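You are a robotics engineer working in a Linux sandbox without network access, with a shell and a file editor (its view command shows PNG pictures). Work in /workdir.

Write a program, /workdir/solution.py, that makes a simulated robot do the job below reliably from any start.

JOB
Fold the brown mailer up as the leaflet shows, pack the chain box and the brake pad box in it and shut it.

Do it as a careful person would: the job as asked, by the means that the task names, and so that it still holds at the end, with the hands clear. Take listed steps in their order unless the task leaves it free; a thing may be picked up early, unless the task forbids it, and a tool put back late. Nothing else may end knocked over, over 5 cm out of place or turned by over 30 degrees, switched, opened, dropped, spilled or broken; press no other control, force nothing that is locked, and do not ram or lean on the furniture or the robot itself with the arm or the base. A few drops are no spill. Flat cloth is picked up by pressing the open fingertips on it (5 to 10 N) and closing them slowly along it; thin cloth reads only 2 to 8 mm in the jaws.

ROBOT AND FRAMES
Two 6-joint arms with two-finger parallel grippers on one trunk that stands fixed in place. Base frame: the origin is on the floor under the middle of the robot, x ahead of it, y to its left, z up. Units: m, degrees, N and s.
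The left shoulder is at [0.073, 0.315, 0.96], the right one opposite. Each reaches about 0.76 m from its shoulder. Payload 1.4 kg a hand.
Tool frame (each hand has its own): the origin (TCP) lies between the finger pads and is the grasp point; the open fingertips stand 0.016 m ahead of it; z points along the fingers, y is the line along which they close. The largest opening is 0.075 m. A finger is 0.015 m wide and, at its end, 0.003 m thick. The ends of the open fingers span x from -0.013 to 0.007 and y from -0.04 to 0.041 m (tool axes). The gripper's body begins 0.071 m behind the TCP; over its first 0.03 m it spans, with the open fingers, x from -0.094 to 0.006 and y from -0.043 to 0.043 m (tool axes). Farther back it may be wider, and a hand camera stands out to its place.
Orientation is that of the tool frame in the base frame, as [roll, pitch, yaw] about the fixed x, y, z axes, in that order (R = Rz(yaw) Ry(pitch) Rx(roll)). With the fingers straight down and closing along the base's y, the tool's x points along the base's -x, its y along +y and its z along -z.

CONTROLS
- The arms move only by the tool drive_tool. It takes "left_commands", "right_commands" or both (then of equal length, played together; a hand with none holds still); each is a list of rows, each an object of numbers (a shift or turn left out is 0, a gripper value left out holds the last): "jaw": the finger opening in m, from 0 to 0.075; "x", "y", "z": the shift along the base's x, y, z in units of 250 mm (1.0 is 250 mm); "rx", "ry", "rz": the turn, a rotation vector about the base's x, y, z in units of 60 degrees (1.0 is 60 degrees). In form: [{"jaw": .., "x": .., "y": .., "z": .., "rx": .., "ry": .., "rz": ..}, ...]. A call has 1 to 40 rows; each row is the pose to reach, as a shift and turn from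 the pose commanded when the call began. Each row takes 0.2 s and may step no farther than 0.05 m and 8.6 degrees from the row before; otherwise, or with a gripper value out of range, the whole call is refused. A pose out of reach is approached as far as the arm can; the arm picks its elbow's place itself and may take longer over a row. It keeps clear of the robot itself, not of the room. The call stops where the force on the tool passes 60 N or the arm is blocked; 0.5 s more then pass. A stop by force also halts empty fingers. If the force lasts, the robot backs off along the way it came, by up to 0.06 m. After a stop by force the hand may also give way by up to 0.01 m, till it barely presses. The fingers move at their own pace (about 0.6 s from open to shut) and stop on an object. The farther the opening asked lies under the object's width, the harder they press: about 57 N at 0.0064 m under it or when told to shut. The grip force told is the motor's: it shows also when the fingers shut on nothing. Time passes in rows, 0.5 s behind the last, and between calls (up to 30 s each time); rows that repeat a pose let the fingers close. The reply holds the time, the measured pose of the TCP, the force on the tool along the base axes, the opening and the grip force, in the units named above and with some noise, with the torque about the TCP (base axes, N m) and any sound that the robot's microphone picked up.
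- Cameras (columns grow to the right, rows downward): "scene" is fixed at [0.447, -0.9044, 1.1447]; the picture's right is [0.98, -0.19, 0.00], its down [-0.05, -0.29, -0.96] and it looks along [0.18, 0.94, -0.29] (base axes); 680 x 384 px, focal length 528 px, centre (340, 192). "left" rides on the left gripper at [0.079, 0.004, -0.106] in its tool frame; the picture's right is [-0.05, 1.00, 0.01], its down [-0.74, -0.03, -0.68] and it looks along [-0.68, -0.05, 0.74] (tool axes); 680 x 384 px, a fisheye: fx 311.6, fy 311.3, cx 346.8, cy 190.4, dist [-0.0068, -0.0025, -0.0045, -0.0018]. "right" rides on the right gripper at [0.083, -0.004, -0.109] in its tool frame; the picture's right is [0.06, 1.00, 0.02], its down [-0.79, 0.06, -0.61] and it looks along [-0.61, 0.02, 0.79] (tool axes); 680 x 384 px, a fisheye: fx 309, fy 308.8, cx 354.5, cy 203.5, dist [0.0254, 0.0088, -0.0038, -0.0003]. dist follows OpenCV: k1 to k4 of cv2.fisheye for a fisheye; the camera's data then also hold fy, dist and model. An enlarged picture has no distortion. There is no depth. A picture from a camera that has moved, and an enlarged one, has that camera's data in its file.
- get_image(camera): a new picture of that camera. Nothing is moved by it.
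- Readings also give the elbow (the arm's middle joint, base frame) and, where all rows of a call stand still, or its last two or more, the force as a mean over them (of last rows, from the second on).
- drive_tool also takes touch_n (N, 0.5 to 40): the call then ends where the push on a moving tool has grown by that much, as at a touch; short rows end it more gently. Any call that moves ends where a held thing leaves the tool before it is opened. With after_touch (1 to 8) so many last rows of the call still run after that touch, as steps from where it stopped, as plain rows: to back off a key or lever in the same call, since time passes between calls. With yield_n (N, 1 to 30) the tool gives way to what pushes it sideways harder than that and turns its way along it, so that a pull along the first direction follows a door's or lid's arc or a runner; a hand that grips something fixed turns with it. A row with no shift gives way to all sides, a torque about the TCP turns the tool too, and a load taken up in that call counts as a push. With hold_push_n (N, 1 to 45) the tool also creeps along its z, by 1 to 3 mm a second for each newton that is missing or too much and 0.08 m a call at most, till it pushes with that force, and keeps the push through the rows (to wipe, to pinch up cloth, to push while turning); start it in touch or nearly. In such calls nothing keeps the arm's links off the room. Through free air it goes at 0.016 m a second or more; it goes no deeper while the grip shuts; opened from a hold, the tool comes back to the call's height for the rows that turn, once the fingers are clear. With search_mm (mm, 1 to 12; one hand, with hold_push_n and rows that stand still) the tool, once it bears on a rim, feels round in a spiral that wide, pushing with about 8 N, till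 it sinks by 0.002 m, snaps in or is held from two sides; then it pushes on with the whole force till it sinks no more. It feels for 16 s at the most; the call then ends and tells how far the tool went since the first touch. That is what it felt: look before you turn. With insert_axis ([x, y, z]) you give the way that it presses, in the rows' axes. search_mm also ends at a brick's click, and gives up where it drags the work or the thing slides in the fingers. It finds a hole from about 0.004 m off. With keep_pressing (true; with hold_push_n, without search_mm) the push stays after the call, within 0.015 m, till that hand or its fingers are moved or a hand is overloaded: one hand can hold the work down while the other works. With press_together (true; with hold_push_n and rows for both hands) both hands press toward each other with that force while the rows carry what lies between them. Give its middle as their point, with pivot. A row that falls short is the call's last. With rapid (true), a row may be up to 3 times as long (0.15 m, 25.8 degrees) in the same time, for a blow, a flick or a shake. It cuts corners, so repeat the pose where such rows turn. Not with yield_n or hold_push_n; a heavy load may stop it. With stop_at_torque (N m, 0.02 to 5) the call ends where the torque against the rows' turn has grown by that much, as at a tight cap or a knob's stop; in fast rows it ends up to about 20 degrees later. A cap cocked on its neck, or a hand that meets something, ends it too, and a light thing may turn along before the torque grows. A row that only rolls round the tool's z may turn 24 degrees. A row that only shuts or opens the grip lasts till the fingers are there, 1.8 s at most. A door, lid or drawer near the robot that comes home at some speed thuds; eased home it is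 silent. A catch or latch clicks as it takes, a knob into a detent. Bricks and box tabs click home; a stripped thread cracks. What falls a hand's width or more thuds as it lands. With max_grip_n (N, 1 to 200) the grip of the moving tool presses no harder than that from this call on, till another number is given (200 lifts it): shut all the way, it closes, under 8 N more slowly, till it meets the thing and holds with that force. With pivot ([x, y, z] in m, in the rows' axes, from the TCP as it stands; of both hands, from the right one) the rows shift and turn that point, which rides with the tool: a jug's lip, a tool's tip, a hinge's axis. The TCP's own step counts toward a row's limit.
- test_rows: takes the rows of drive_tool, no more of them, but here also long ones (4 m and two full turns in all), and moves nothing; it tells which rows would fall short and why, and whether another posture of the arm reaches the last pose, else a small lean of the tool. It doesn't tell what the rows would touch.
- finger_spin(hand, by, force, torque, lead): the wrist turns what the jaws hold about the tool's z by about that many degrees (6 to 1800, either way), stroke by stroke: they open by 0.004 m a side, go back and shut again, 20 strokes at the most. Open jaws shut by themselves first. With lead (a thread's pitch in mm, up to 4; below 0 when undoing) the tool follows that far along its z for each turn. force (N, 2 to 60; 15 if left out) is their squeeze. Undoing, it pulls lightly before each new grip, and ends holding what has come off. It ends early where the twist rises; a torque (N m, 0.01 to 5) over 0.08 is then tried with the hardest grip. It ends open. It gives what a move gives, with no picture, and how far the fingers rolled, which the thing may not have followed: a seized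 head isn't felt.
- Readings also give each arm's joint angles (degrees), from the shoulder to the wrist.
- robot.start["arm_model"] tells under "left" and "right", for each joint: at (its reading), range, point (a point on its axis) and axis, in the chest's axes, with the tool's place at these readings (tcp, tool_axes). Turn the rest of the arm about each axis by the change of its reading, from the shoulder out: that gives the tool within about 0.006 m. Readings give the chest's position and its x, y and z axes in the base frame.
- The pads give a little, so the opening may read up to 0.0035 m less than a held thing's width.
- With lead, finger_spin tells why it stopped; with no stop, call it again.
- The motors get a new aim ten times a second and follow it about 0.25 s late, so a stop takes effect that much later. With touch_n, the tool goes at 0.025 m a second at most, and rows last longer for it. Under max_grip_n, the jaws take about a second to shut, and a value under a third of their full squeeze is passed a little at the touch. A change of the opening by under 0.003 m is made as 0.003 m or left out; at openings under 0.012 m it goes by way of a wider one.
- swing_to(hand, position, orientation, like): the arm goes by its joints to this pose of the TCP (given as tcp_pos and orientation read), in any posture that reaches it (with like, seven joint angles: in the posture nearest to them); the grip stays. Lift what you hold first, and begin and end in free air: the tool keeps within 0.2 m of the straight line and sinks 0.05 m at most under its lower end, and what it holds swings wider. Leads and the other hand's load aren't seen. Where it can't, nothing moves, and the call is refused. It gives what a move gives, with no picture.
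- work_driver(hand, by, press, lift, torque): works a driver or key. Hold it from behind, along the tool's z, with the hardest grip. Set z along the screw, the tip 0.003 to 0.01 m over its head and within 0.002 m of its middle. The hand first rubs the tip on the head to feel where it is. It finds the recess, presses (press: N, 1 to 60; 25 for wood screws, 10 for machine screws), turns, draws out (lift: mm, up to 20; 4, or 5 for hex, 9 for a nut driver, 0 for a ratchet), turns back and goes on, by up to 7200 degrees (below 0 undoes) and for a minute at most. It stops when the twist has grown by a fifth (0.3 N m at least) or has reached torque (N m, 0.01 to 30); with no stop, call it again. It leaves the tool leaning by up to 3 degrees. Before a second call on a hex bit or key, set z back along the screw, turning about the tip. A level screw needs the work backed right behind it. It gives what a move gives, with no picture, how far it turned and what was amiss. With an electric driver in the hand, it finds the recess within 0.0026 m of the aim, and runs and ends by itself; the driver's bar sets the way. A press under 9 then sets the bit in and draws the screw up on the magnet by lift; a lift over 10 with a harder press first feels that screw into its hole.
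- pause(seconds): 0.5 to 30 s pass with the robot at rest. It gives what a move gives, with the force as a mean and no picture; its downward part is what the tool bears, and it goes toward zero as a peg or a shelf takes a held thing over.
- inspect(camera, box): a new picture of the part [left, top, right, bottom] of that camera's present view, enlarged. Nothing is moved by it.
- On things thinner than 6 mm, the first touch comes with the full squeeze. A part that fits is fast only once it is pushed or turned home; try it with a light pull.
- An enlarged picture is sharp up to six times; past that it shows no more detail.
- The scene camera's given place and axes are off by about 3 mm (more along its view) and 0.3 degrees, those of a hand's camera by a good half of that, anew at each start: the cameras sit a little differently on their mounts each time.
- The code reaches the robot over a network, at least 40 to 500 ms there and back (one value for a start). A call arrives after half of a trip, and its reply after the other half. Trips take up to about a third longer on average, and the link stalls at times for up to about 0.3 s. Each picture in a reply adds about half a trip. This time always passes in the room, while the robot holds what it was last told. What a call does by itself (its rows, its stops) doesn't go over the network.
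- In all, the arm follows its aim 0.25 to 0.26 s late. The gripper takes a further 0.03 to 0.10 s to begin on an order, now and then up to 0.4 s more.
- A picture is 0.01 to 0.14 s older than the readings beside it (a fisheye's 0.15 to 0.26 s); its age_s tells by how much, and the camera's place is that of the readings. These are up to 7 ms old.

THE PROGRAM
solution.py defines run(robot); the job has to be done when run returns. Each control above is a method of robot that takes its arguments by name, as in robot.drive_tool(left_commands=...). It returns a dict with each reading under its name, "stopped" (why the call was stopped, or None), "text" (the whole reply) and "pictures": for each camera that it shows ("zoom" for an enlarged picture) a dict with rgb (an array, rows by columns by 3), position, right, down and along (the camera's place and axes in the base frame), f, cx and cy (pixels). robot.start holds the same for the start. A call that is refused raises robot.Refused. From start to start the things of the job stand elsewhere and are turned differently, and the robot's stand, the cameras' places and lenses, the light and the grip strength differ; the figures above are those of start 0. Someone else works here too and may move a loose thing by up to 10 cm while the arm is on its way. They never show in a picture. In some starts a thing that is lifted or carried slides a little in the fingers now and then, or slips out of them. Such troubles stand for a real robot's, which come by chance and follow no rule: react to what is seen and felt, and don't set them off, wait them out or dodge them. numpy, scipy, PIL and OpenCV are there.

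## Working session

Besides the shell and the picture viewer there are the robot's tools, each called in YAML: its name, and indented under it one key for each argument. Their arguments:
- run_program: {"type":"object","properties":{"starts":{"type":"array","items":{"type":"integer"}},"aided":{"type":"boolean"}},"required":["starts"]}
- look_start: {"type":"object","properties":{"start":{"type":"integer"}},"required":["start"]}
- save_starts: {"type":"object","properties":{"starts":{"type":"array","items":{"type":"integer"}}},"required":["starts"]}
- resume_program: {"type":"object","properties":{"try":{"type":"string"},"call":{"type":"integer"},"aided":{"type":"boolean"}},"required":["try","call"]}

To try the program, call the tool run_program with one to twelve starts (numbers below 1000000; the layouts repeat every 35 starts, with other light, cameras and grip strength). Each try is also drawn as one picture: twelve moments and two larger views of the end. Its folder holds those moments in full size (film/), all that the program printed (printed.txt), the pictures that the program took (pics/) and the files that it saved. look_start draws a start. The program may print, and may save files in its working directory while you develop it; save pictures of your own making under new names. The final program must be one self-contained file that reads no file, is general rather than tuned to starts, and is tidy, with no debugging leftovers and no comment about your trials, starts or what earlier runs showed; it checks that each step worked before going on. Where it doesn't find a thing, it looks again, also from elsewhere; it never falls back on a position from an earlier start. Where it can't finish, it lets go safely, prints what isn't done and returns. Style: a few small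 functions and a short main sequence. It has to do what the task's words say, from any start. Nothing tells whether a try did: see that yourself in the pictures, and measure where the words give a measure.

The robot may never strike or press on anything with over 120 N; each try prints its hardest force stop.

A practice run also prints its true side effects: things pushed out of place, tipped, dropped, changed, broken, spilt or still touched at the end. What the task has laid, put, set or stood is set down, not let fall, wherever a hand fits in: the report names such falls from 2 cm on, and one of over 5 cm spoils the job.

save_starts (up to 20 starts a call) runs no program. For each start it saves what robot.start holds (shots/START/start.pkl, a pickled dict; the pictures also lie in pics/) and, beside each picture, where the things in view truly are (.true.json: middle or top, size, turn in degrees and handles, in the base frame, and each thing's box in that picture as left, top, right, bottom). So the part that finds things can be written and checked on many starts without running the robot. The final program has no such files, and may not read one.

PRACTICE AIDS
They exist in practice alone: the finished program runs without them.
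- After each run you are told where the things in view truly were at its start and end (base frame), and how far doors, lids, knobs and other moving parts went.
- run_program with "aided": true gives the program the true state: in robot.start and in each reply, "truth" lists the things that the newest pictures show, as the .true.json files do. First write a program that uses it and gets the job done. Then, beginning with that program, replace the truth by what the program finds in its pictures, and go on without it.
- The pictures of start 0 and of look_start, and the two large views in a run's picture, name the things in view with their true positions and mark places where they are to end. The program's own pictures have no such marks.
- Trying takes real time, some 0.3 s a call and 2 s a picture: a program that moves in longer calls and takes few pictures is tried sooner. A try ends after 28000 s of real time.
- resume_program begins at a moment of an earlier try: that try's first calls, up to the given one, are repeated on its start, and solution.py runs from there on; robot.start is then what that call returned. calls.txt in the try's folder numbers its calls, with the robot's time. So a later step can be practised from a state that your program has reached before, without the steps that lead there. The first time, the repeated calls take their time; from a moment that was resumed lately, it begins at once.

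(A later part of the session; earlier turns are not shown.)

run_program:
  starts: [29,30,32,33,34,35,37,39,40,41]
  aided: false

```text
start 29: the program ran to its end; ended at 1408 s after 680 calls; force stops 0; side effects: none; picture: runs/080_start29/film.png
truly, at the start (base frame, m): brown mailer middle [0.464, 0.022, 0.743], turned -128.0 degrees; chain box middle [0.435, 0.329, 0.751], turned 64.0 degrees; brown mailer inside top [0.467, 0.019, 0.745], turned -128.0 degrees; brake pad box middle [0.403, -0.327, 0.75], turned 46.0 degrees; brown mailer right inner wall middle [0.344, -0.131, 0.743], turned to 0.0 degrees (shut 90.0, open 0.0); brown mailer right wall top middle [0.365, -0.104, 0.743], turned to 0.0 degrees (shut 90.0, open 0.0); brown mailer right outer wall middle [0.387, -0.077, 0.743], turned to -0.0 degrees (shut 90.0, open 0.0); brown mailer right front ear middle [0.327, -0.016, 0.743], turned to -0.0 degrees (shut 90.0, open 0.0); brown mailer right back ear middle [0.46, -0.12, 0.743], turned to 0.0 degrees (shut 90.0, open 0.0); brown mailer front wall middle [0.397, 0.074, 0.743], turned to 0.0 degrees (shut 90.0, open 0.0); brown mailer right lid wing middle [0.533, -0.166, 0.743], turned to 0.0 degrees (shut 90.0, open 0.0); brown mailer back wall middle [0.531, -0.031, 0.743], turned to -0.0 degrees (shut 90.0, open 0.0); brown mailer left front ear middle [0.468, 0.163, 0.743], turned to -0.0 degrees (shut 90.0, open 0.0); brown mailer lid middle [0.597, -0.083, 0.743], turned to -0.0 degrees (shut 90.0, open 0.0); brown mailer left outer wall middle [0.541, 0.12, 0.743], turned to -0.0 degrees (shut 90.0, open 0.0); brown mailer left wall top middle [0.562, 0.148, 0.743], turned to 0.0 degrees (shut 90.0,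 open 0.0)
truly, at the end (base frame, m): brown mailer middle [0.429, -0.002, 0.743], turned -80.0 degrees; chain box middle [0.442, 0.002, 0.754], turned -83.0 degrees; brake pad box middle [0.435, 0.002, 0.772], turned 98.0 degrees; brown mailer left wall top middle [0.414, 0.087, 0.807], turned to 84.5 degrees (shut 90.0, open 0.0); brown mailer left outer wall middle [0.413, 0.09, 0.775], turned to 89.6 degrees (shut 90.0, open 0.0); brown mailer left inner wall middle [0.414, 0.083, 0.776], turned to 94.8 degrees (shut 90.0, open 0.0); brown mailer left lid wing middle [0.417, 0.077, 0.781], turned to 94.4 degrees (shut 90.0, open 0.0); brown mailer right wall top middle [0.445, -0.091, 0.807], turned to 82.4 degrees (shut 90.0, open 0.0); brown mailer right lid wing middle [0.444, -0.081, 0.781], turned to 94.5 degrees (shut 90.0, open 0.0); brown mailer right outer wall middle [0.446, -0.094, 0.775], turned to 89.6 degrees (shut 90.0, open 0.0); brown mailer right inner wall middle [0.444, -0.087, 0.776], turned to 96.9 degrees (shut 90.0, open 0.0); brown mailer lid middle [0.43, -0.002, 0.804], turned to 91.5 degrees (shut 90.0, open 0.0); brown mailer tuck flap middle [0.379, -0.011, 0.774], turned to 88.1 degrees (shut 90.0, open 0.0); brown mailer front wall middle [0.376, -0.011, 0.775], turned to 89.3 degrees (shut 90.0, open 0.0); brown mailer back wall middle [0.482, 0.007, 0.775], turned to 91.0 degrees (shut 90.0, open 0.0)
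truly, parts that move: brown mailer right inner wall turns from 90 (shut) to 0 (open) degrees: 0 at the start, 0 to 110.9 on the way, 96.9 at the end; brown mailer right wall top turns from 90 (shut) to 0 (open) degrees: 0 at the start, -0.3 to 85.1 on the way, 82.4 at the end; brown mailer right outer wall turns from 90 (shut) to 0 (open) degrees: -0 at the start, -1.2 to 92.4 on the way, 89.6 at the end; brown mailer right front ear turns from 90 (shut) to 0 (open) degrees: -0 at the start, -6.4 to 146.6 on the way, 89.5 at the end; brown mailer right back ear turns from 90 (shut) to 0 (open) degrees: 0 at the start, -9.6 to 140 on the way, 89.5 at the end; brown mailer front wall turns from 90 (shut) to 0 (open) degrees: 0 at the start, 0 to 138 on the way, 89.3 at the end; brown mailer right lid wing turns from 90 (shut) to 0 (open) degrees: 0 at the start, -17.2 to 158.4 on the way, 94.5 at the end; brown mailer back wall turns from 90 (shut) to 0 (open) degrees: -0 at the start, -0.3 to 140.8 on the way, 91 at the end

start 30: the program ran to its end; ended at 1283 s after 644 calls; force stops 0; side effects: none; picture: runs/080_start30/film.png
truly, at the start (base frame, m): brown mailer middle [0.339, 0.12, 0.749], turned -49.0 degrees; chain box middle [0.353, 0.384, 0.757], turned 65.0 degrees; brown mailer inside top [0.342, 0.122, 0.751], turned -49.0 degrees; brake pad box middle [0.411, -0.309, 0.756], turned -107.0 degrees; brown mailer left back ear middle [0.329, 0.261, 0.749], turned to 0.0 degrees (shut 90.0, open 0.0); brown mailer left wall top middle [0.235, 0.241, 0.749], turned to -0.0 degrees (shut 90.0, open 0.0); brown mailer left outer wall middle [0.258, 0.215, 0.749], turned to -0.0 degrees (shut 90.0, open 0.0); brown mailer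 left inner wall middle [0.213, 0.267, 0.749], turned to 0.0 degrees (shut 90.0, open 0.0); brown mailer left lid wing middle [0.399, 0.31, 0.749], turned to 0.0 degrees (shut 90.0, open 0.0); brown mailer back wall middle [0.404, 0.176, 0.749], turned to -0.0 degrees (shut 90.0, open 0.0); brown mailer left front ear middle [0.201, 0.151, 0.749], turned to -0.0 degrees (shut 90.0, open 0.0); brown mailer lid middle [0.468, 0.23, 0.749], turned to -0.0 degrees (shut 90.0, open 0.0); brown mailer front wall middle [0.274, 0.064, 0.749], turned to 0.0 degrees (shut 90.0, open 0.0); brown mailer tuck flap middle [0.528, 0.282, 0.749], turned to -0.0 degrees (shut 90.0, open 0.0); brown mailer right back ear middle [0.477, 0.088, 0.749], turned to 0.0 degrees (shut 90.0, open 0.0); brown mailer right lid wing middle [0.536, 0.15, 0.749], turned to 0.0 degrees (shut 90.0, open 0.0)
truly, at the end (base frame, m): brown mailer middle [0.455, 0.006, 0.749], turned -83.0 degrees; chain box middle [0.467, 0.004, 0.76], turned -85.0 degrees; brown mailer inside top [0.459, 0.006, 0.751], turned -83.0 degrees; brake pad box middle [0.46, 0.009, 0.778], turned -84.0 degrees; brown mailer left wall top middle [0.443, 0.095, 0.813], turned to 83.4 degrees (shut 90.0, open 0.0); brown mailer left outer wall middle [0.443, 0.098, 0.781], turned to 89.6 degrees (shut 90.0, open 0.0); brown mailer left inner wall middle [0.443, 0.091, 0.782], turned to 96.0 degrees (shut 90.0, open 0.0); brown mailer left lid wing middle [0.446, 0.085, 0.787], turned to 95.3 degrees (shut 90.0, open 0.0); brown mailer right wall top middle [0.466, -0.084, 0.813], turned to 82.3 degrees (shut 90.0, open 0.0); brown mailer right lid wing middle [0.466, -0.074, 0.787], turned to 94.1 degrees (shut 90.0, open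 0.0); brown mailer right outer wall middle [0.467, -0.087, 0.781], turned to 89.6 degrees (shut 90.0, open 0.0); brown mailer right inner wall middle [0.466, -0.08, 0.782], turned to 97.0 degrees (shut 90.0, open 0.0); brown mailer lid middle [0.455, 0.006, 0.81], turned to 91.4 degrees (shut 90.0, open 0.0); brown mailer tuck flap middle [0.404, -0.001, 0.78], turned to 88.1 degrees (shut 90.0, open 0.0); brown mailer front wall middle [0.401, -0.001, 0.781], turned to 89.3 degrees (shut 90.0, open 0.0); brown mailer back wall middle [0.508, 0.013, 0.781], turned to 91.1 degrees (shut 90.0, open 0.0)
truly, parts that move: brown mailer left back ear turns from 90 (shut) to 0 (open) degrees: 0 at the start, -10.4 to 139.7 on the way, 89.5 at the end; brown mailer left wall top turns from 90 (shut) to 0 (open) degrees: -0 at the start, -0.1 to 99.7 on the way, 83.4 at the end; brown mailer left outer wall turns from 90 (shut) to 0 (open) degrees: -0 at the start, -2.4 to 90.4 on the way, 89.6 at the end; brown mailer left inner wall turns from 90 (shut) to 0 (open) degrees: 0 at the start, -0.4 to 107.6 on the way, 96 at the end; brown mailer left lid wing turns from 90 (shut) to 0 (open) degrees: 0 at the start, 0 to 159.6 on the way, 95.3 at the end; brown mailer back wall turns from 90 (shut) to 0 (open) degrees: -0 at the start, -0.5 to 141.1 on the way, 91.1 at the end; brown mailer left front ear turns from 90 (shut) to 0 (open) degrees: -0 at the start, -12.6 to 143.9 on the way, 89.5 at the end; brown mailer lid turns from 90 (shut) to 0 (open) degrees: -0 at the start, -11.4 to 91.5 on the way, 91.4 at the end

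start 32: the program ran to its end; ended at 236 s after 184 calls; force stops 0; side effects: none; picture: runs/080_start32/film.png
truly, at the start (base frame, m): brown mailer middle [0.482, 0.153, 0.747], turned -96.0 degrees; chain box middle [0.465, 0.467, 0.755], turned 177.0 degrees; brown mailer inside top [0.486, 0.153, 0.748], turned -96.0 degrees; brake pad box middle [0.523, -0.188, 0.753], turned -57.0 degrees; brown mailer left front ear middle [0.411, 0.275, 0.747], turned to -0.0 degrees (shut 90.0, open 0.0); brown mailer left outer wall middle [0.496, 0.277, 0.747], turned to -0.0 degrees (shut 90.0, open 0.0); brown mailer left wall top middle [0.499, 0.312, 0.747], turned to 0.0 degrees (shut 90.0, open 0.0); brown mailer front wall middle [0.397, 0.162, 0.747], turned to 0.0 degrees (shut 90.0, open 0.0); brown mailer left inner wall middle [0.503, 0.346, 0.747], turned to 0.0 degrees (shut 90.0, open 0.0); brown mailer left back ear middle [0.578, 0.257, 0.747], turned to 0.0 degrees (shut 90.0, open 0.0); brown mailer right front ear middle [0.386, 0.049, 0.747], turned to -0.0 degrees (shut 90.0, open 0.0); brown mailer back wall middle [0.567, 0.144, 0.747], turned to -0.0 degrees (shut 90.0, open 0.0); brown mailer right outer wall middle [0.469, 0.029, 0.747], turned to -0.0 degrees (shut 90.0, open 0.0); brown mailer left lid wing middle [0.662, 0.239, 0.747], turned to 0.0 degrees (shut 90.0, open 0.0); brown mailer right wall top middle [0.465, -0.006, 0.747], turned to 0.0 degrees (shut 90.0, open 0.0); brown mailer right back ear middle [0.553, 0.031, 0.747], turned to 0.0 degrees (shut 90.0, open 0.0)
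truly, at the end (base frame, m): brown mailer middle [0.482, 0.153, 0.747], turned -96.0 degrees; chain box middle [0.465, 0.467, 0.755], turned 177.0 degrees; brown mailer inside top [0.486, 0.153, 0.748], turned -96.0 degrees; brake pad box middle [0.523, -0.188, 0.753], turned -57.0 degrees; brown mailer left front ear middle [0.411, 0.275, 0.747], turned to -0.0 degrees (shut 90.0, open 0.0); brown mailer left inner wall middle [0.503, 0.346, 0.747], turned to 0.0 degrees (shut 90.0, open 0.0); brown mailer left wall top middle [0.499, 0.312, 0.747], turned to 0.0 degrees (shut 90.0, open 0.0); brown mailer left outer wall middle [0.496, 0.277, 0.747], turned to -0.0 degrees (shut 90.0, open 0.0); brown mailer front wall middle [0.397, 0.162, 0.747], turned to 0.0 degrees (shut 90.0, open 0.0); brown mailer left back ear middle [0.578, 0.257, 0.747], turned to 0.0 degrees (shut 90.0, open 0.0); brown mailer right front ear middle [0.386, 0.049, 0.747], turned to -0.0 degrees (shut 90.0, open 0.0); brown mailer back wall middle [0.567, 0.144, 0.747], turned to -0.0 degrees (shut 90.0, open 0.0)
truly, parts that move: brown mailer left front ear turns from 90 (shut) to 0 (open) degrees: -0 at the start, -0 to -0 on the way, -0 at the end; brown mailer left outer wall turns from 90 (shut) to 0 (open) degrees: -0 at the start, -0 to -0 on the way, -0 at the end; brown mailer left wall top turns from 90 (shut) to 0 (open) degrees: 0 at the start, 0 to 0 on the way, 0 at the end; brown mailer front wall turns from 90 (shut) to 0 (open) degrees: 0 at the start, 0 to 0 on the way, 0 at the end; brown mailer left inner wall turns from 90 (shut) to 0 (open) degrees: 0 at the start, 0 to 0 on the way, 0 at the end; brown mailer left back ear turns from 90 (shut) to 0 (open)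 degrees: 0 at the start, 0 to 0 on the way, 0 at the end; brown mailer right front ear turns from 90 (shut) to 0 (open) degrees: -0 at the start, -0 to -0 on the way, -0 at the end; brown mailer back wall turns from 90 (shut) to 0 (open) degrees: -0 at the start, -0 to -0 on the way, -0 at the end
Stopped: moving the brake pad box aside failed: the brake pad box is not to be seen. Not done: moving the brake pad box aside, laying the blank square, lifting a wing, bending the back wall, raising the front wall, raising the back wall, folding the left back ear, folding the left front ear, folding the right back ear, folding the right front ear, locking the right inner wall, locking the left inner wall, packing the chain box, packing the brake pad box, folding the left wing, folding the right wing, folding the tuck flap, shutting the lid.

start 33: the program ran to its end; ended at 1497 s after 675 calls; force stops 0; side effects: none; picture: runs/080_start33/film.png
truly, at the start (base frame, m): brown mailer middle [0.46, -0.05, 0.75], turned -61.0 degrees; chain box middle [0.537, 0.272, 0.758], turned -50.0 degrees; brown mailer inside top [0.464, -0.048, 0.752], turned -61.0 degrees; brake pad box middle [0.501, -0.412, 0.757], turned 167.0 degrees; brown mailer left inner wall middle [0.366, 0.12, 0.75], turned to 0.0 degrees (shut 90.0, open 0.0); brown mailer left wall top middle [0.383, 0.09, 0.75], turned to 0.0 degrees (shut 90.0, open 0.0); brown mailer right front ear middle [0.442, -0.19, 0.75], turned to -0.0 degrees (shut 90.0, open 0.0)
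truly, at the end (base frame, m): brown mailer middle [0.42, -0.001, 0.75], turned -83.0 degrees; chain box middle [0.433, -0.002, 0.761], turned -85.0 degrees; brown mailer inside top [0.424, -0.001, 0.752], turned -83.0 degrees; brake pad box middle [0.431, 0.003, 0.779], turned -90.0 degrees; brown mailer left wall top middle [0.409, 0.088, 0.814], turned to 81.4 degrees (shut 90.0, open 0.0); brown mailer left outer wall middle [0.408, 0.092, 0.782], turned to 89.6 degrees (shut 90.0, open 0.0); brown mailer left inner wall middle [0.409, 0.085, 0.783], turned to 97.9 degrees (shut 90.0, open 0.0); brown mailer left lid wing middle [0.411, 0.078, 0.788], turned to 95.9 degrees (shut 90.0, open 0.0); brown mailer right wall top middle [0.431, -0.091, 0.814], turned to 82.0 degrees (shut 90.0, open 0.0); brown mailer right lid wing middle [0.431, -0.081, 0.788], turned to 94.0 degrees (shut 90.0, open 0.0); brown mailer right outer wall middle [0.432, -0.094, 0.782], turned to 89.6 degrees (shut 90.0, open 0.0); brown mailer right inner wall middle [0.431, -0.087, 0.783], turned to 97.3 degrees (shut 90.0, open 0.0); brown mailer lid middle [0.42, -0.001, 0.811], turned to 91.5 degrees (shut 90.0, open 0.0); brown mailer tuck flap middle [0.369, -0.008, 0.781], turned to 88.1 degrees (shut 90.0, open 0.0); brown mailer front wall middle [0.366, -0.008, 0.782], turned to 89.3 degrees (shut 90.0, open 0.0); brown mailer back wall middle [0.473, 0.005, 0.782], turned to 91.0 degrees (shut 90.0, open 0.0)
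truly, parts that move: brown mailer left inner wall turns from 90 (shut) to 0 (open) degrees: 0 at the start, 0 to 108.4 on the way, 97.9 at the end; brown mailer left wall top turns from 90 (shut) to 0 (open) degrees: 0 at the start, 0 to 99.7 on the way, 81.4 at the end; brown mailer right front ear turns from 90 (shut) to 0 (open) degrees: -0 at the start, -19.8 to 142.1 on the way, 89.5 at the end; brown mailer right inner wall turns from 90 (shut) to 0 (open) degrees: 0 at the start, -0.1 to 109.5 on the way, 97.3 at the end; brown mailer right wall top turns from 90 (shut) to 0 (open) degrees: 0 at the start, -0.3 to 92.3 on the way, 82 at the end; brown mailer front wall turns from 90 (shut) to 0 (open) degrees: 0 at the start, 0 to 143.5 on the way, 89.3 at the end; brown mailer right outer wall turns from 90 (shut) to 0 (open) degrees: -0 at the start, -0 to 90.6 on the way, 89.6 at the end; brown mailer left outer wall turns from 90 (shut) to 0 (open) degrees: -0 at the start, -1.8 to 90.4 on the way, 89.6 at the end

start 34: the program ran to its end; ended at 659 s after 316 calls; force stops 0; side effects: none; picture: runs/080_start34/film.png
truly, at the start (base frame, m): brown mailer middle [0.48, 0.045, 0.735], turned -55.0 degrees; chain box middle [0.39, 0.324, 0.743], turned -47.0 degrees; brown mailer inside top [0.483, 0.047, 0.736], turned -55.0 degrees; brake pad box middle [0.502, -0.344, 0.742], turned -163.0 degrees; brown mailer left wall top middle [0.389, 0.177, 0.735], turned to 0.0 degrees (shut 90.0, open 0.0); brown mailer left outer wall middle [0.409, 0.148, 0.735], turned to -0.0 degrees (shut 90.0, open 0.0); brown mailer left inner wall middle [0.37, 0.205, 0.735], turned to 0.0 degrees (shut 90.0, open 0.0); brown mailer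 left front ear middle [0.346, 0.091, 0.735], turned to -0.0 degrees (shut 90.0, open 0.0); brown mailer left back ear middle [0.485, 0.186, 0.735], turned to 0.0 degrees (shut 90.0, open 0.0); brown mailer front wall middle [0.41, -0.003, 0.735], turned to 0.0 degrees (shut 90.0, open 0.0); brown mailer back wall middle [0.551, 0.093, 0.735], turned to -0.0 degrees (shut 90.0, open 0.0); brown mailer left lid wing middle [0.56, 0.228, 0.735], turned to 0.0 degrees (shut 90.0, open 0.0); brown mailer right front ear middle [0.475, -0.096, 0.735], turned to -0.0 degrees (shut 90.0, open 0.0); brown mailer lid middle [0.62, 0.141, 0.735], turned to -0.0 degrees (shut 90.0, open 0.0); brown mailer right outer wall middle [0.551, -0.058, 0.735], turned to -0.0 degrees (shut 90.0, open 0.0); brown mailer right back ear middle [0.614, -0.001, 0.735], turned to 0.0 degrees (shut 90.0, open 0.0)
truly, at the end (base frame, m): brown mailer middle [0.418, -0.004, 0.735], turned -87.0 degrees; chain box middle [0.397, 0.359, 0.743], turned -90.0 degrees; brown mailer inside top [0.422, -0.003, 0.736], turned -87.0 degrees; brake pad box middle [0.502, -0.344, 0.742], turned -163.0 degrees; brown mailer left inner wall middle [0.409, 0.19, 0.736], turned to 1.0 degrees (shut 90.0, open 0.0); brown mailer left wall top middle [0.41, 0.156, 0.735], turned to 0.9 degrees (shut 90.0, open 0.0); brown mailer left front ear middle [0.352, 0.107, 0.765], turned to -11.9 degrees (shut 90.0, open 0.0); brown mailer left outer wall middle [0.412, 0.121, 0.735], turned to 0.0 degrees (shut 90.0, open 0.0); brown mailer left back ear middle [0.492, 0.114, 0.75], turned to 0.8 degrees (shut 90.0, open 0.0); brown mailer right front ear middle [0.363, -0.12, 0.765], turned to -11.9 degrees (shut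 90.0, open 0.0); brown mailer left lid wing middle [0.567, 0.109, 0.792], turned to 0.5 degrees (shut 90.0, open 0.0); brown mailer right wall top middle [0.425, -0.163, 0.735], turned to 0.5 degrees (shut 90.0, open 0.0); brown mailer right outer wall middle [0.424, -0.129, 0.735], turned to 0.0 degrees (shut 90.0, open 0.0); brown mailer right inner wall middle [0.427, -0.198, 0.735], turned to 0.4 degrees (shut 90.0, open 0.0); brown mailer right back ear middle [0.503, -0.114, 0.75], turned to 0.8 degrees (shut 90.0, open 0.0); brown mailer right lid wing middle [0.573, -0.1, 0.799], turned to 21.4 degrees (shut 90.0, open 0.0)
truly, parts that move: brown mailer left wall top turns from 90 (shut) to 0 (open) degrees: 0 at the start, 0 to 1 on the way, 0.9 at the end; brown mailer left outer wall turns from 90 (shut) to 0 (open) degrees: -0 at the start, -0.1 to 1.9 on the way, 0 at the end; brown mailer left inner wall turns from 90 (shut) to 0 (open) degrees: 0 at the start, 0 to 1.1 on the way, 1 at the end; brown mailer left front ear turns from 90 (shut) to 0 (open) degrees: -0 at the start, -25.4 to 1.3 on the way, -11.9 at the end; brown mailer left back ear turns from 90 (shut) to 0 (open) degrees: 0 at the start, 0 to 0.8 on the way, 0.8 at the end; brown mailer front wall turns from 90 (shut) to 0 (open) degrees: 0 at the start, 0 to 145.5 on the way, 86.8 at the end; brown mailer back wall turns from 90 (shut) to 0 (open) degrees: -0 at the start, -0 to 79.4 on the way, 29.5 at the end; brown mailer left lid wing turns from 90 (shut) to 0 (open) degrees: 0 at the start, 0 to 0.6 on the way, 0.5 at the end
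Stopped: raising the front wall failed: it did not come out right. Not done: raising the front wall, raising the back wall, folding the left back ear, folding the left front ear, folding the right back ear, folding the right front ear, locking the right inner wall, locking the left inner wall, packing the chain box, packing the brake pad box, folding the left wing, folding the right wing, folding the tuck flap, shutting the lid.

start 35: the program ran to its end; ended at 1630 s after 691 calls; force stops 0; side effects: none; picture: runs/080_start35/film.png
truly, at the start (base frame, m): brown mailer middle [0.47, 0.156, 0.738], turned -68.0 degrees; chain box middle [0.553, 0.412, 0.746], turned -140.0 degrees; brown mailer inside top [0.474, 0.158, 0.739], turned -68.0 degrees; brake pad box middle [0.515, -0.218, 0.746], turned 149.0 degrees; brown mailer right front ear middle [0.435, 0.019, 0.738], turned to -0.0 degrees (shut 90.0, open 0.0); brown mailer front wall middle [0.391, 0.124, 0.738], turned to 0.0 degrees (shut 90.0, open 0.0); brown mailer right outer wall middle [0.517, 0.041, 0.738], turned to -0.0 degrees (shut 90.0, open 0.0); brown mailer right wall top middle [0.53, 0.008, 0.738], turned to 0.0 degrees (shut 90.0, open 0.0); brown mailer left inner wall middle [0.397, 0.336, 0.738], turned to 0.0 degrees (shut 90.0, open 0.0); brown mailer right inner wall middle [0.543, -0.023, 0.738], turned to 0.0 degrees (shut 90.0, open 0.0); brown mailer left front ear middle [0.35, 0.23, 0.738], turned to -0.0 degrees (shut 90.0, open 0.0); brown mailer left wall top middle [0.41, 0.305, 0.738], turned to 0.0 degrees (shut 90.0, open 0.0); brown mailer left outer wall middle [0.423, 0.272, 0.738], turned to -0.0 degrees (shut 90.0, open 0.0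); brown mailer right back ear middle [0.591, 0.083, 0.738], turned to 0.0 degrees (shut 90.0, open 0.0); brown mailer left back ear middle [0.505, 0.294, 0.738], turned to 0.0 degrees (shut 90.0, open 0.0); brown mailer back wall middle [0.55, 0.189, 0.738], turned to -0.0 degrees (shut 90.0, open 0.0)
truly, at the end (base frame, m): brown mailer middle [0.425, -0.011, 0.738], turned -87.0 degrees; chain box middle [0.44, -0.015, 0.749], turned 91.0 degrees; brown mailer inside top [0.429, -0.011, 0.739], turned -87.0 degrees; brake pad box middle [0.431, -0.008, 0.768], turned -89.0 degrees; brown mailer left wall top middle [0.421, 0.079, 0.802], turned to 80.4 degrees (shut 90.0, open 0.0); brown mailer left outer wall middle [0.421, 0.082, 0.77], turned to 89.6 degrees (shut 90.0, open 0.0); brown mailer left inner wall middle [0.422, 0.075, 0.771], turned to 98.8 degrees (shut 90.0, open 0.0); brown mailer left lid wing middle [0.423, 0.071, 0.776], turned to 89.2 degrees (shut 90.0, open 0.0); brown mailer right wall top middle [0.429, -0.102, 0.801], turned to 83.3 degrees (shut 90.0, open 0.0); brown mailer right outer wall middle [0.43, -0.105, 0.77], turned to 89.6 degrees (shut 90.0, open 0.0); brown mailer right lid wing middle [0.43, -0.091, 0.776], turned to 94.6 degrees (shut 90.0, open 0.0); brown mailer right inner wall middle [0.429, -0.098, 0.771], turned to 96.0 degrees (shut 90.0, open 0.0); brown mailer lid middle [0.426, -0.011, 0.799], turned to 91.3 degrees (shut 90.0, open 0.0); brown mailer tuck flap middle [0.374, -0.014, 0.768], turned to 88.2 degrees (shut 90.0, open 0.0); brown mailer front wall middle [0.371, -0.014, 0.769], turned to 89.2 degrees (shut 90.0, open 0.0); brown mailer back wall middle [0.479, -0.009, 0.77], turned to 91.2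 degrees (shut 90.0, open 0.0)
truly, parts that move: brown mailer right front ear turns from 90 (shut) to 0 (open) degrees: -0 at the start, -10 to 145.5 on the way, 89.5 at the end; brown mailer front wall turns from 90 (shut) to 0 (open) degrees: 0 at the start, 0 to 139.7 on the way, 89.2 at the end; brown mailer right outer wall turns from 90 (shut) to 0 (open) degrees: -0 at the start, -0 to 90.4 on the way, 89.6 at the end; brown mailer right wall top turns from 90 (shut) to 0 (open) degrees: 0 at the start, -0.3 to 90.5 on the way, 83.3 at the end; brown mailer left inner wall turns from 90 (shut) to 0 (open) degrees: 0 at the start, -0.2 to 107.8 on the way, 98.8 at the end; brown mailer right inner wall turns from 90 (shut) to 0 (open) degrees: 0 at the start, 0 to 108.7 on the way, 96 at the end; brown mailer left front ear turns from 90 (shut) to 0 (open) degrees: -0 at the start, -10 to 142.2 on the way, 89.5 at the end; brown mailer left wall top turns from 90 (shut) to 0 (open) degrees: 0 at the start, -0.2 to 99.9 on the way, 80.4 at the end

start 37: the program ran to its end; ended at 1300 s after 670 calls; force stops 0; side effects: none; picture: runs/080_start37/film.png
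truly, at the start (base frame, m): brown mailer middle [0.451, 0.057, 0.747], turned -144.0 degrees; chain box middle [0.358, 0.427, 0.755], turned -54.0 degrees; brown mailer inside top [0.453, 0.054, 0.749], turned -144.0 degrees; brake pad box middle [0.396, -0.233, 0.755], turned -115.0 degrees; brown mailer right inner wall middle [0.295, -0.058, 0.747], turned to 0.0 degrees (shut 90.0, open 0.0); brown mailer right wall top middle [0.322, -0.038, 0.747], turned to 0.0 degrees (shut 90.0, open 0.0); brown mailer right outer wall middle [0.351, -0.017, 0.747], turned to -0.0 degrees (shut 90.0, open 0.0); brown mailer front wall middle [0.4, 0.126, 0.747], turned to 0.0 degrees (shut 90.0, open 0.0); brown mailer right front ear middle [0.31, 0.057, 0.747], turned to -0.0 degrees (shut 90.0, open 0.0); brown mailer right back ear middle [0.41, -0.078, 0.747], turned to 0.0 degrees (shut 90.0, open 0.0); brown mailer left front ear middle [0.492, 0.192, 0.747], turned to -0.0 degrees (shut 90.0, open 0.0); brown mailer right lid wing middle [0.467, -0.142, 0.747], turned to 0.0 degrees (shut 90.0, open 0.0); brown mailer left outer wall middle [0.551, 0.131, 0.747], turned to -0.0 degrees (shut 90.0, open 0.0); brown mailer back wall middle [0.502, -0.012, 0.747], turned to -0.0 degrees (shut 90.0, open 0.0); brown mailer left wall top middle [0.58, 0.152, 0.747], turned to 0.0 degrees (shut 90.0, open 0.0); brown mailer left inner wall middle [0.607, 0.173, 0.747], turned to 0.0 degrees (shut 90.0, open 0.0)
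truly, at the end (base frame, m): brown mailer middle [0.416, 0.002, 0.747], turned -85.0 degrees; chain box middle [0.431, 0.005, 0.758], turned -86.0 degrees; brown mailer inside top [0.42, 0.002, 0.749], turned -85.0 degrees; brake pad box middle [0.428, 0.007, 0.777], turned -85.0 degrees; brown mailer left wall top middle [0.408, 0.092, 0.81], turned to 85.6 degrees (shut 90.0, open 0.0); brown mailer left outer wall middle [0.408, 0.095, 0.779], turned to 89.6 degrees (shut 90.0, open 0.0); brown mailer left inner wall middle [0.409, 0.088, 0.78], turned to 93.7 degrees (shut 90.0, open 0.0); brown mailer left lid wing middle [0.41, 0.081, 0.785], turned to 95.5 degrees (shut 90.0, open 0.0); brown mailer right wall top middle [0.424, -0.088, 0.811], turned to 80.6 degrees (shut 90.0, open 0.0); brown mailer right outer wall middle [0.424, -0.092, 0.779], turned to 89.6 degrees (shut 90.0, open 0.0); brown mailer right lid wing middle [0.424, -0.078, 0.785], turned to 95.4 degrees (shut 90.0, open 0.0); brown mailer right inner wall middle [0.423, -0.084, 0.78], turned to 98.7 degrees (shut 90.0, open 0.0); brown mailer right front ear middle [0.393, -0.091, 0.777], turned to 89.5 degrees (shut 90.0, open 0.0); brown mailer lid middle [0.416, 0.002, 0.808], turned to 91.5 degrees (shut 90.0, open 0.0); brown mailer tuck flap middle [0.365, -0.003, 0.777], turned to 88.1 degrees (shut 90.0, open 0.0); brown mailer front wall middle [0.362, -0.003, 0.778], turned to 89.3 degrees (shut 90.0, open 0.0)
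truly, parts that move: brown mailer right inner wall turns from 90 (shut) to 0 (open) degrees: 0 at the start, 0 to 111.2 on the way, 98.7 at the end; brown mailer right wall top turns from 90 (shut) to 0 (open) degrees: 0 at the start, -0.3 to 88.6 on the way, 80.6 at the end; brown mailer right outer wall turns from 90 (shut) to 0 (open) degrees: -0 at the start, -0 to 91.5 on the way, 89.6 at the end; brown mailer front wall turns from 90 (shut) to 0 (open) degrees: 0 at the start, 0 to 142.4 on the way, 89.3 at the end; brown mailer right front ear turns from 90 (shut) to 0 (open) degrees: -0 at the start, -16.8 to 144.3 on the way, 89.5 at the end; brown mailer right back ear turns from 90 (shut) to 0 (open) degrees: 0 at the start, -9.4 to 138.5 on the way, 89.5 at the end; brown mailer left front ear turns from 90 (shut) to 0 (open) degrees: -0 at the start, -16.8 to 145.9 on the way, 89.5 at the end; brown mailer right lid wing turns from 90 (shut) to 0 (open) degrees: 0 at the start, -19.2 to 160 on the way, 95.4 at the end

start 39: the program ran to its end; ended at 1517 s after 635 calls; force stops 0; side effects: none; picture: runs/080_start39/film.png
truly, at the start (base frame, m): brown mailer middle [0.471, 0.008, 0.748], turned -140.0 degrees; chain box middle [0.49, 0.37, 0.756], turned -120.0 degrees; brown mailer inside top [0.474, 0.004, 0.749], turned -140.0 degrees; brake pad box middle [0.481, -0.361, 0.755], turned 24.0 degrees; brown mailer front wall middle [0.417, 0.073, 0.748], turned to 0.0 degrees (shut 90.0, open 0.0); brown mailer right front ear middle [0.33, 0.0, 0.748], turned to -0.0 degrees (shut 90.0, open 0.0); brown mailer right inner wall middle [0.322, -0.116, 0.748], turned to -0.0 degrees (shut 90.0, open 0.0); brown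 mailer left front ear middle [0.505, 0.145, 0.748], turned to -0.0 degrees (shut 90.0, open 0.0); brown mailer right outer wall middle [0.375, -0.072, 0.748], turned to -0.0 degrees (shut 90.0, open 0.0); brown mailer right wall top middle [0.348, -0.095, 0.748], turned to -0.0 degrees (shut 90.0, open 0.0); brown mailer left outer wall middle [0.567, 0.087, 0.748], turned to -0.0 degrees (shut 90.0, open 0.0); brown mailer right back ear middle [0.437, -0.13, 0.748], turned to 0.0 degrees (shut 90.0, open 0.0); brown mailer back wall middle [0.526, -0.058, 0.748], turned to -0.0 degrees (shut 90.0, open 0.0); brown mailer left wall top middle [0.594, 0.11, 0.748], turned to 0.0 degrees (shut 90.0, open 0.0); brown mailer left inner wall middle [0.62, 0.132, 0.748], turned to 0.0 degrees (shut 90.0, open 0.0); brown mailer left back ear middle [0.612, 0.015, 0.748], turned to 0.0 degrees (shut 90.0, open 0.0)
truly, at the end (base frame, m): brown mailer middle [0.433, -0.008, 0.748], turned -84.0 degrees; brake pad box middle [0.438, -0.003, 0.777], turned 96.0 degrees; brown mailer left wall top middle [0.424, 0.082, 0.811], turned to 83.5 degrees (shut 90.0, open 0.0); brown mailer left outer wall middle [0.423, 0.085, 0.779], turned to 89.6 degrees (shut 90.0, open 0.0); brown mailer left inner wall middle [0.424, 0.078, 0.781], turned to 95.8 degrees (shut 90.0, open 0.0); brown mailer left lid wing middle [0.426, 0.071, 0.785], turned to 95.5 degrees (shut 90.0, open 0.0); brown mailer right wall top middle [0.442, -0.098, 0.811], turned to 81.1 degrees (shut 90.0, open 0.0); brown mailer right outer wall middle [0.442, -0.101, 0.779], turned to 89.6 degrees (shut 90.0, open 0.0); brown mailer right lid wing middle [0.442, -0.088, 0.785], turned to 93.7 degrees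 (shut 90.0, open 0.0); brown mailer right inner wall middle [0.441, -0.094, 0.781], turned to 98.4 degrees (shut 90.0, open 0.0); brown mailer lid middle [0.433, -0.008, 0.808], turned to 91.4 degrees (shut 90.0, open 0.0); brown mailer tuck flap middle [0.382, -0.013, 0.778], turned to 88.2 degrees (shut 90.0, open 0.0); brown mailer front wall middle [0.379, -0.014, 0.779], turned to 89.2 degrees (shut 90.0, open 0.0); brown mailer back wall middle [0.486, -0.003, 0.779], turned to 91.2 degrees (shut 90.0, open 0.0)
truly, parts that move: brown mailer front wall turns from 90 (shut) to 0 (open) degrees: 0 at the start, 0 to 141.7 on the way, 89.2 at the end; brown mailer right front ear turns from 90 (shut) to 0 (open) degrees: -0 at the start, -14.2 to 142.8 on the way, 89.5 at the end; brown mailer right inner wall turns from 90 (shut) to 0 (open) degrees: -0 at the start, -0.3 to 112.4 on the way, 98.4 at the end; brown mailer left front ear turns from 90 (shut) to 0 (open) degrees: -0 at the start, -14.2 to 143.4 on the way, 89.5 at the end; brown mailer right outer wall turns from 90 (shut) to 0 (open) degrees: -0 at the start, -1.7 to 90.5 on the way, 89.6 at the end; brown mailer right wall top turns from 90 (shut) to 0 (open) degrees: -0 at the start, -0.2 to 92.8 on the way, 81.1 at the end; brown mailer left outer wall turns from 90 (shut) to 0 (open) degrees: -0 at the start, -1.6 to 90.4 on the way, 89.6 at the end; brown mailer right back ear turns from 90 (shut) to 0 (open) degrees: 0 at the start, -10.5 to 141.6 on the way, 89.5 at the end

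start 40: the program ran to its end; ended at 1309 s after 636 calls; force stops 0; side effects: none; picture: runs/080_start40/film.png
truly, at the start (base frame, m): brown mailer middle [0.462, 0.05, 0.735], turned -74.0 degrees; chain box middle [0.402, 0.417, 0.743], turned 90.0 degrees; brown mailer inside top [0.466, 0.052, 0.737], turned -74.0 degrees; brake pad box middle [0.426, -0.32, 0.742], turned 96.0 degrees; brown mailer left front ear middle [0.35, 0.137, 0.735], turned to -0.0 degrees (shut 90.0, open 0.0); brown mailer left wall top middle [0.419, 0.204, 0.735], turned to 0.0 degrees (shut 90.0, open 0.0); brown mailer left outer wall middle [0.428, 0.171, 0.735], turned to -0.0 degrees (shut 90.0, open 0.0); brown mailer left inner wall middle [0.409, 0.237, 0.735], turned to 0.0 degrees (shut 90.0, open 0.0); brown mailer front wall middle [0.38, 0.027, 0.735], turned to 0.0 degrees (shut 90.0, open 0.0); brown mailer left back ear middle [0.512, 0.183, 0.735], turned to 0.0 degrees (shut 90.0, open 0.0); brown mailer back wall middle [0.545, 0.074, 0.735], turned to -0.0 degrees (shut 90.0, open 0.0); brown mailer right front ear middle [0.412, -0.082, 0.735], turned to -0.0 degrees (shut 90.0, open 0.0); brown mailer left lid wing middle [0.597, 0.198, 0.735], turned to 0.0 degrees (shut 90.0, open 0.0); brown mailer lid middle [0.625, 0.096, 0.735], turned to -0.0 degrees (shut 90.0, open 0.0); brown mailer right outer wall middle [0.496, -0.07, 0.735], turned to -0.0 degrees (shut 90.0, open 0.0); brown mailer right wall top middle [0.505, -0.103, 0.735], turned to 0.0 degrees (shut 90.0, open 0.0)
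truly, at the end (base frame, m): brown mailer middle [0.42, 0.007, 0.735], turned -88.0 degrees; chain box middle [0.434, 0.005, 0.746], turned -89.0 degrees; brown mailer inside top [0.424, 0.007, 0.737], turned -88.0 degrees; brake pad box middle [0.429, 0.01, 0.764], turned 91.0 degrees; brown mailer left wall top middle [0.417, 0.097, 0.799], turned to 83.7 degrees (shut 90.0, open 0.0); brown mailer left outer wall middle [0.417, 0.1, 0.767], turned to 89.6 degrees (shut 90.0, open 0.0); brown mailer left inner wall middle [0.417, 0.093, 0.768], turned to 95.6 degrees (shut 90.0, open 0.0); brown mailer left lid wing middle [0.418, 0.087, 0.773], turned to 94.4 degrees (shut 90.0, open 0.0); brown mailer right wall top middle [0.423, -0.084, 0.799], turned to 81.2 degrees (shut 90.0, open 0.0); brown mailer right lid wing middle [0.424, -0.073, 0.773], turned to 95.3 degrees (shut 90.0, open 0.0); brown mailer right outer wall middle [0.423, -0.087, 0.767], turned to 89.6 degrees (shut 90.0, open 0.0); brown mailer right inner wall middle [0.423, -0.08, 0.768], turned to 98.1 degrees (shut 90.0, open 0.0); brown mailer lid middle [0.42, 0.007, 0.796], turned to 91.4 degrees (shut 90.0, open 0.0); brown mailer tuck flap middle [0.368, 0.005, 0.765], turned to 88.2 degrees (shut 90.0, open 0.0); brown mailer front wall middle [0.365, 0.005, 0.766], turned to 89.2 degrees (shut 90.0, open 0.0); brown mailer back wall middle [0.473, 0.008, 0.767], turned to 91.1 degrees (shut 90.0, open 0.0)
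truly, parts that move: brown mailer left front ear turns from 90 (shut) to 0 (open) degrees: -0 at the start, -18.1 to 143.2 on the way, 89.5 at the end; brown mailer left wall top turns from 90 (shut) to 0 (open) degrees: 0 at the start, 0 to 99.8 on the way, 83.7 at the end; brown mailer left outer wall turns from 90 (shut) to 0 (open) degrees: -0 at the start, -1.7 to 90.4 on the way, 89.6 at the end; brown mailer left inner wall turns from 90 (shut) to 0 (open) degrees: 0 at the start, -0.7 to 99.5 on the way, 95.6 at the end; brown mailer front wall turns from 90 (shut) to 0 (open) degrees: 0 at the start, 0 to 142.9 on the way, 89.2 at the end; brown mailer left back ear turns from 90 (shut) to 0 (open) degrees: 0 at the start, -10.5 to 142.9 on the way, 89.5 at the end; brown mailer back wall turns from 90 (shut) to 0 (open) degrees: -0 at the start, -0 to 141.2 on the way, 91.1 at the end; brown mailer right front ear turns from 90 (shut) to 0 (open) degrees: -0 at the start, -18.1 to 146.4 on the way, 89.5 at the end

start 41: the program ran to its end; ended at 21 s after 15 calls; force stops 0; side effects: none; picture: runs/080_start41/film.png
truly, at the start (base frame, m): brown mailer middle [0.375, 0.171, 0.738], turned -54.0 degrees; chain box middle [0.369, 0.47, 0.746], turned 4.0 degrees; brown mailer inside top [0.379, 0.174, 0.74], turned -54.0 degrees; brake pad box middle [0.369, -0.261, 0.745], turned 85.0 degrees; brown mailer left wall top middle [0.281, 0.3, 0.738], turned to 0.0 degrees (shut 90.0, open 0.0); brown mailer left inner wall middle [0.261, 0.328, 0.738], turned to 0.0 degrees (shut 90.0, open 0.0); brown mailer left outer wall middle [0.302, 0.272, 0.738], turned to -0.0 degrees (shut 90.0, open 0.0); brown mailer left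 front ear middle [0.24, 0.213, 0.738], turned to -0.0 degrees (shut 90.0, open 0.0); brown mailer left back ear middle [0.376, 0.313, 0.738], turned to 0.0 degrees (shut 90.0, open 0.0); brown mailer front wall middle [0.307, 0.121, 0.738], turned to 0.0 degrees (shut 90.0, open 0.0); brown mailer back wall middle [0.445, 0.222, 0.738], turned to -0.0 degrees (shut 90.0, open 0.0); brown mailer left lid wing middle [0.45, 0.356, 0.738], turned to 0.0 degrees (shut 90.0, open 0.0); brown mailer lid middle [0.512, 0.271, 0.738], turned to -0.0 degrees (shut 90.0, open 0.0); brown mailer right front ear middle [0.375, 0.03, 0.738], turned to -0.0 degrees (shut 90.0, open 0.0); brown mailer right outer wall middle [0.449, 0.07, 0.738], turned to -0.0 degrees (shut 90.0, open 0.0); brown mailer right back ear middle [0.511, 0.129, 0.738], turned to 0.0 degrees (shut 90.0, open 0.0)
truly, at the end (base frame, m): brown mailer middle [0.375, 0.171, 0.738], turned -54.0 degrees; chain box middle [0.369, 0.47, 0.746], turned 4.0 degrees; brown mailer inside top [0.379, 0.174, 0.74], turned -54.0 degrees; brake pad box middle [0.369, -0.261, 0.745], turned 85.0 degrees; brown mailer right outer wall middle [0.449, 0.07, 0.738], turned to -0.0 degrees (shut 90.0, open 0.0); brown mailer right front ear middle [0.375, 0.03, 0.738], turned to -0.0 degrees (shut 90.0, open 0.0); brown mailer front wall middle [0.307, 0.121, 0.738], turned to 0.0 degrees (shut 90.0, open 0.0); brown mailer right wall top middle [0.47, 0.042, 0.738], turned to 0.0 degrees (shut 90.0, open 0.0); brown mailer right back ear middle [0.511, 0.129, 0.738], turned to 0.0 degrees (shut 90.0, open 0.0); brown mailer back wall middle [0.445, 0.222, 0.738], turned to -0.0 degrees (shut 90.0, open 0.0); brown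 mailer right inner wall middle [0.49, 0.015, 0.738], turned to 0.0 degrees (shut 90.0, open 0.0); brown mailer right lid wing middle [0.575, 0.187, 0.738], turned to 0.0 degrees (shut 90.0, open 0.0); brown mailer left outer wall middle [0.302, 0.272, 0.738], turned to -0.0 degrees (shut 90.0, open 0.0); brown mailer lid middle [0.512, 0.271, 0.738], turned to -0.0 degrees (shut 90.0, open 0.0); brown mailer left front ear middle [0.24, 0.213, 0.738], turned to -0.0 degrees (shut 90.0, open 0.0); brown mailer left back ear middle [0.376, 0.313, 0.738], turned to 0.0 degrees (shut 90.0, open 0.0)
truly, parts that move: brown mailer left wall top turns from 90 (shut) to 0 (open) degrees: 0 at the start, 0 to 0 on the way, 0 at the end; brown mailer left inner wall turns from 90 (shut) to 0 (open) degrees: 0 at the start, 0 to 0 on the way, 0 at the end; brown mailer left outer wall turns from 90 (shut) to 0 (open) degrees: -0 at the start, -0 to -0 on the way, -0 at the end; brown mailer left front ear turns from 90 (shut) to 0 (open) degrees: -0 at the start, -0 to -0 on the way, -0 at the end; brown mailer left back ear turns from 90 (shut) to 0 (open) degrees: 0 at the start, 0 to 0 on the way, 0 at the end; brown mailer front wall turns from 90 (shut) to 0 (open) degrees: 0 at the start, 0 to 0 on the way, 0 at the end; brown mailer back wall turns from 90 (shut) to 0 (open) degrees: -0 at the start, -0 to -0 on the way, -0 at the end; brown mailer left lid wing turns from 90 (shut) to 0 (open) degrees: 0 at the start, 0 to 0 on the way, 0 at the end
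Stopped: the flat mailer is not to be seen. Not done: moving the chain box aside, moving the brake pad box aside, laying the blank square, lifting a wing, bending the back wall, raising the front wall, raising the back wall, folding the left back ear, folding the left front ear, folding the right back ear, folding the right front ear, locking the right inner wall, locking the left inner wall, packing the chain box, packing the brake pad box, folding the left wing, folding the right wing, folding the tuck flap, shutting the lid.
```

```bash
cd /workdir; ls runs/080_start41 runs/080_start41/pics; ls runs/080_start32/pics | grep png | tr '\n' ' '; ls runs/080_start34/pics | grep png | tr '\n' ' '; python - <<'E'
import cv2,glob,numpy as np
F=sorted(glob.glob('/workdir/runs/080_start41/pics/*left.png'))[-4:]
I=[cv2.imread(f) for f in F]
cv2.imwrite('/tmp/s.png',np.vstack([np.hstack(I[:2]),np.hstack(I[2:])]))
E
```

```text
runs/080_start41:
calls.txt
film
film.png
pics
printed.txt
solution.py

runs/080_start41/pics:
000_left.json
000_left.png
000_right.json
000_right.png
000_scene.json
000_scene.png
007_left.json
007_left.png
011_left.json
011_left.png
015_left.json
015_left.png
019_left.json
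019_left.png
000_left.png 000_right.png 000_scene.png 007_left.png 011_left.png 015_left.png 018_left.png 022_left.png 025_left.png 029_left.png 033_left.png 036_left.png 040_left.png 045_right.png 049_right.png 053_right.png 056_right.png 060_right.png 064_right.png 068_right.png 071_right.png 075_right.png 079_right.png 082_left.png 086_left.png 090_right.png 093_right.png 097_right.png 100_right.png 105_left.png 108_left.png 112_left.png 115_left.png 122_right.png 126_right.png 129_right.png 132_right.png 137_left.png 140_left.png 144_left.png 147_left.png 154_right.png 157_right.png 161_right.png 164_right.png 168_left.png 172_left.png 175_left.png 178_left.png 185_right.png 188_right.png 192_right.png 195_right.png 199_left.png 203_left.png 206_left.png 209_left.png 000_left.png 000_right.png 000_scene.png 007_left.png 011_left.png 014_left.png 018_left.png 021_left.png 025_left.png 029_left.png 032_left.png 036_left.png 039_left.png 045_right.png 049_right.png 053_right.png 056_right.png 060_right.png 064_right.png 067_right.png 071_right.png 074_right.png 078_right.png 082_left.png 087_left.png 090_left.png 105_left.png 108_right.png 113_right.png 147_right.png 155_right.png 168_right.png 178_right.png 195_right.png 208_right.png 235_right.png 238_right.png 251_right.png 277_right.png 280_right.png 292_right.png 318_right.png 321_right.png 333_right.png 359_right.png 
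```

View /tmp/s.png

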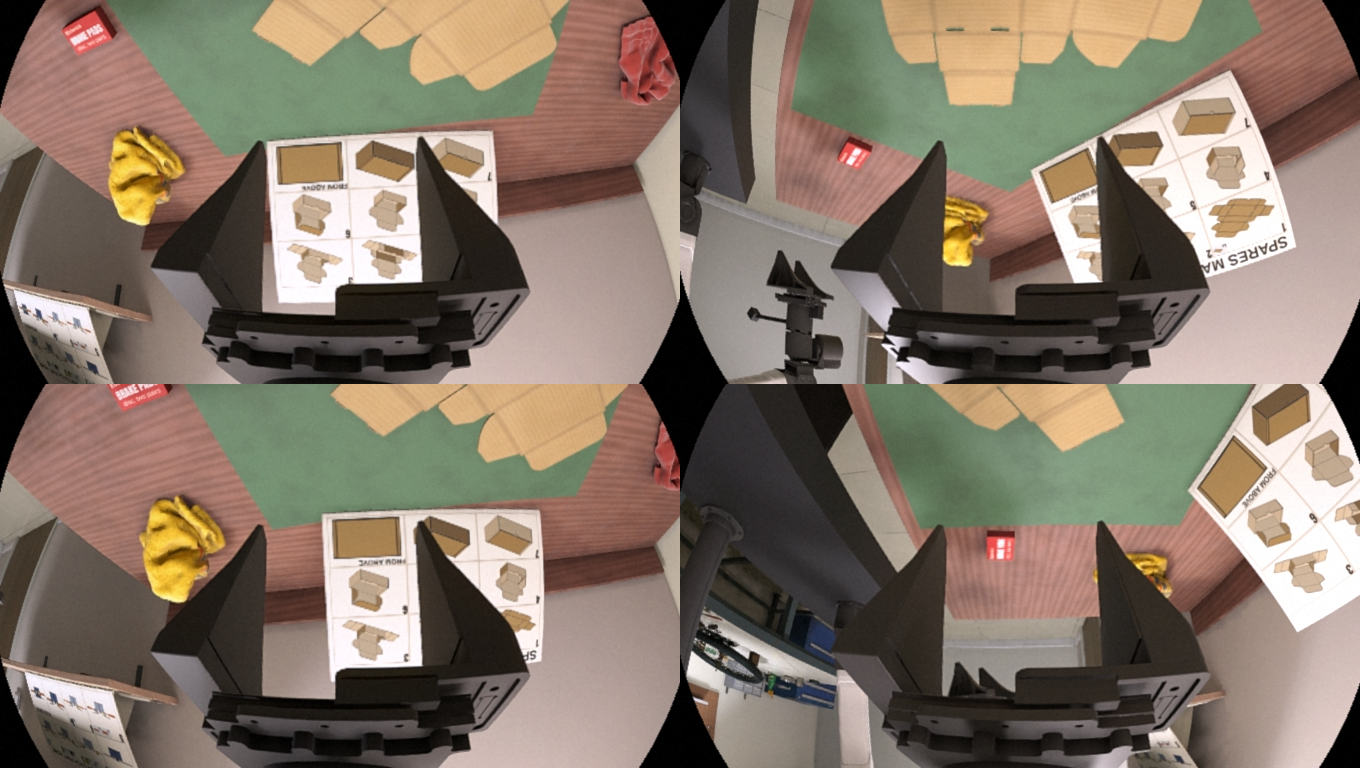

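save_starts:
  starts: [41,42,43,44,45,46,47,48,49,50,51,52,53,54,55,56,57,58,59,60]

```text
shots/41: start.pkl, pics/000_scene.true.json, pics/000_right.true.json, pics/000_left.true.json
shots/42: start.pkl, pics/000_scene.true.json, pics/000_right.true.json, pics/000_left.true.json
shots/43: start.pkl, pics/000_scene.true.json, pics/000_right.true.json, pics/000_left.true.json
shots/44: start.pkl, pics/000_scene.true.json, pics/000_right.true.json, pics/000_left.true.json
shots/45: start.pkl, pics/000_scene.true.json, pics/000_right.true.json, pics/000_left.true.json
shots/46: start.pkl, pics/000_scene.true.json, pics/000_right.true.json, pics/000_left.true.json
shots/47: start.pkl, pics/000_scene.true.json, pics/000_right.true.json, pics/000_left.true.json
shots/48: start.pkl, pics/000_scene.true.json, pics/000_right.true.json, pics/000_left.true.json
shots/49: start.pkl, pics/000_scene.true.json, pics/000_right.true.json, pics/000_left.true.json
shots/50: start.pkl, pics/000_scene.true.json, pics/000_right.true.json, pics/000_left.true.json
shots/51: start.pkl, pics/000_scene.true.json, pics/000_right.true.json, pics/000_left.true.json
shots/52: start.pkl, pics/000_scene.true.json, pics/000_right.true.json, pics/000_left.true.json
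shots/53: start.pkl, pics/000_scene.true.json, pics/000_right.true.json, pics/000_left.true.json
shots/54: start.pkl, pics/000_scene.true.json, pics/000_right.true.json, pics/000_left.true.json
shots/55: start.pkl, pics/000_scene.true.json, pics/000_right.true.json, pics/000_left.true.json
shots/56: start.pkl, pics/000_scene.true.json, pics/000_right.true.json, pics/000_left.true.json
shots/57: start.pkl, pics/000_scene.true.json, pics/000_right.true.json, pics/000_left.true.json
shots/58: start.pkl, pics/000_scene.true.json, pics/000_right.true.json, pics/000_left.true.json
shots/59: start.pkl, pics/000_scene.true.json, pics/000_right.true.json, pics/000_left.true.json
shots/60: start.pkl, pics/000_scene.true.json, pics/000_right.true.json, pics/000_left.true.json
```

```bash
cd /workdir; cat runs/080_start41/pics/007_left.json; head -12 runs/080_start41/calls.txt | cut -c1-200; python - <<'E'
import cv2,glob,numpy as np
F=[f'/workdir/runs/080_start32/pics/{n}_right.png' for n in('090','093','097','100')]+[f'/workdir/runs/080_start34/pics/{n}_right.png' for n in(235,277)]
I=[cv2.imread(f) for f in F]
cv2.imwrite('/tmp/s.png',np.vstack([np.hstack(I[i:i+2]) for i in (0,2,4)]))
E
```

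```text
{"position": [0.2821, 0.0896, 1.0923], "right": [0.0578, 0.9978, -0.0305], "down": [0.4774, -0.0008, 0.8787], "along": [0.8768, -0.0654, -0.4763], "f": 313.2, "cx": 343.4, "cy": 189.1, "fy": 312.9, "dist": [0.0138, -0.0052, -0.0015, 0.0], "model": "fisheye", "age_s": 0.221}1 1.5 s drive_tool
2 2.5 s swing_to
3 5.0 s drive_tool
4 6.0 s swing_to
5 7.2 s pause
6 7.5 s get_image
7 10.3 s drive_tool
8 11.5 s pause
9 11.8 s get_image
10 14.3 s drive_tool
11 15.6 s pause
12 15.8 s get_image
```

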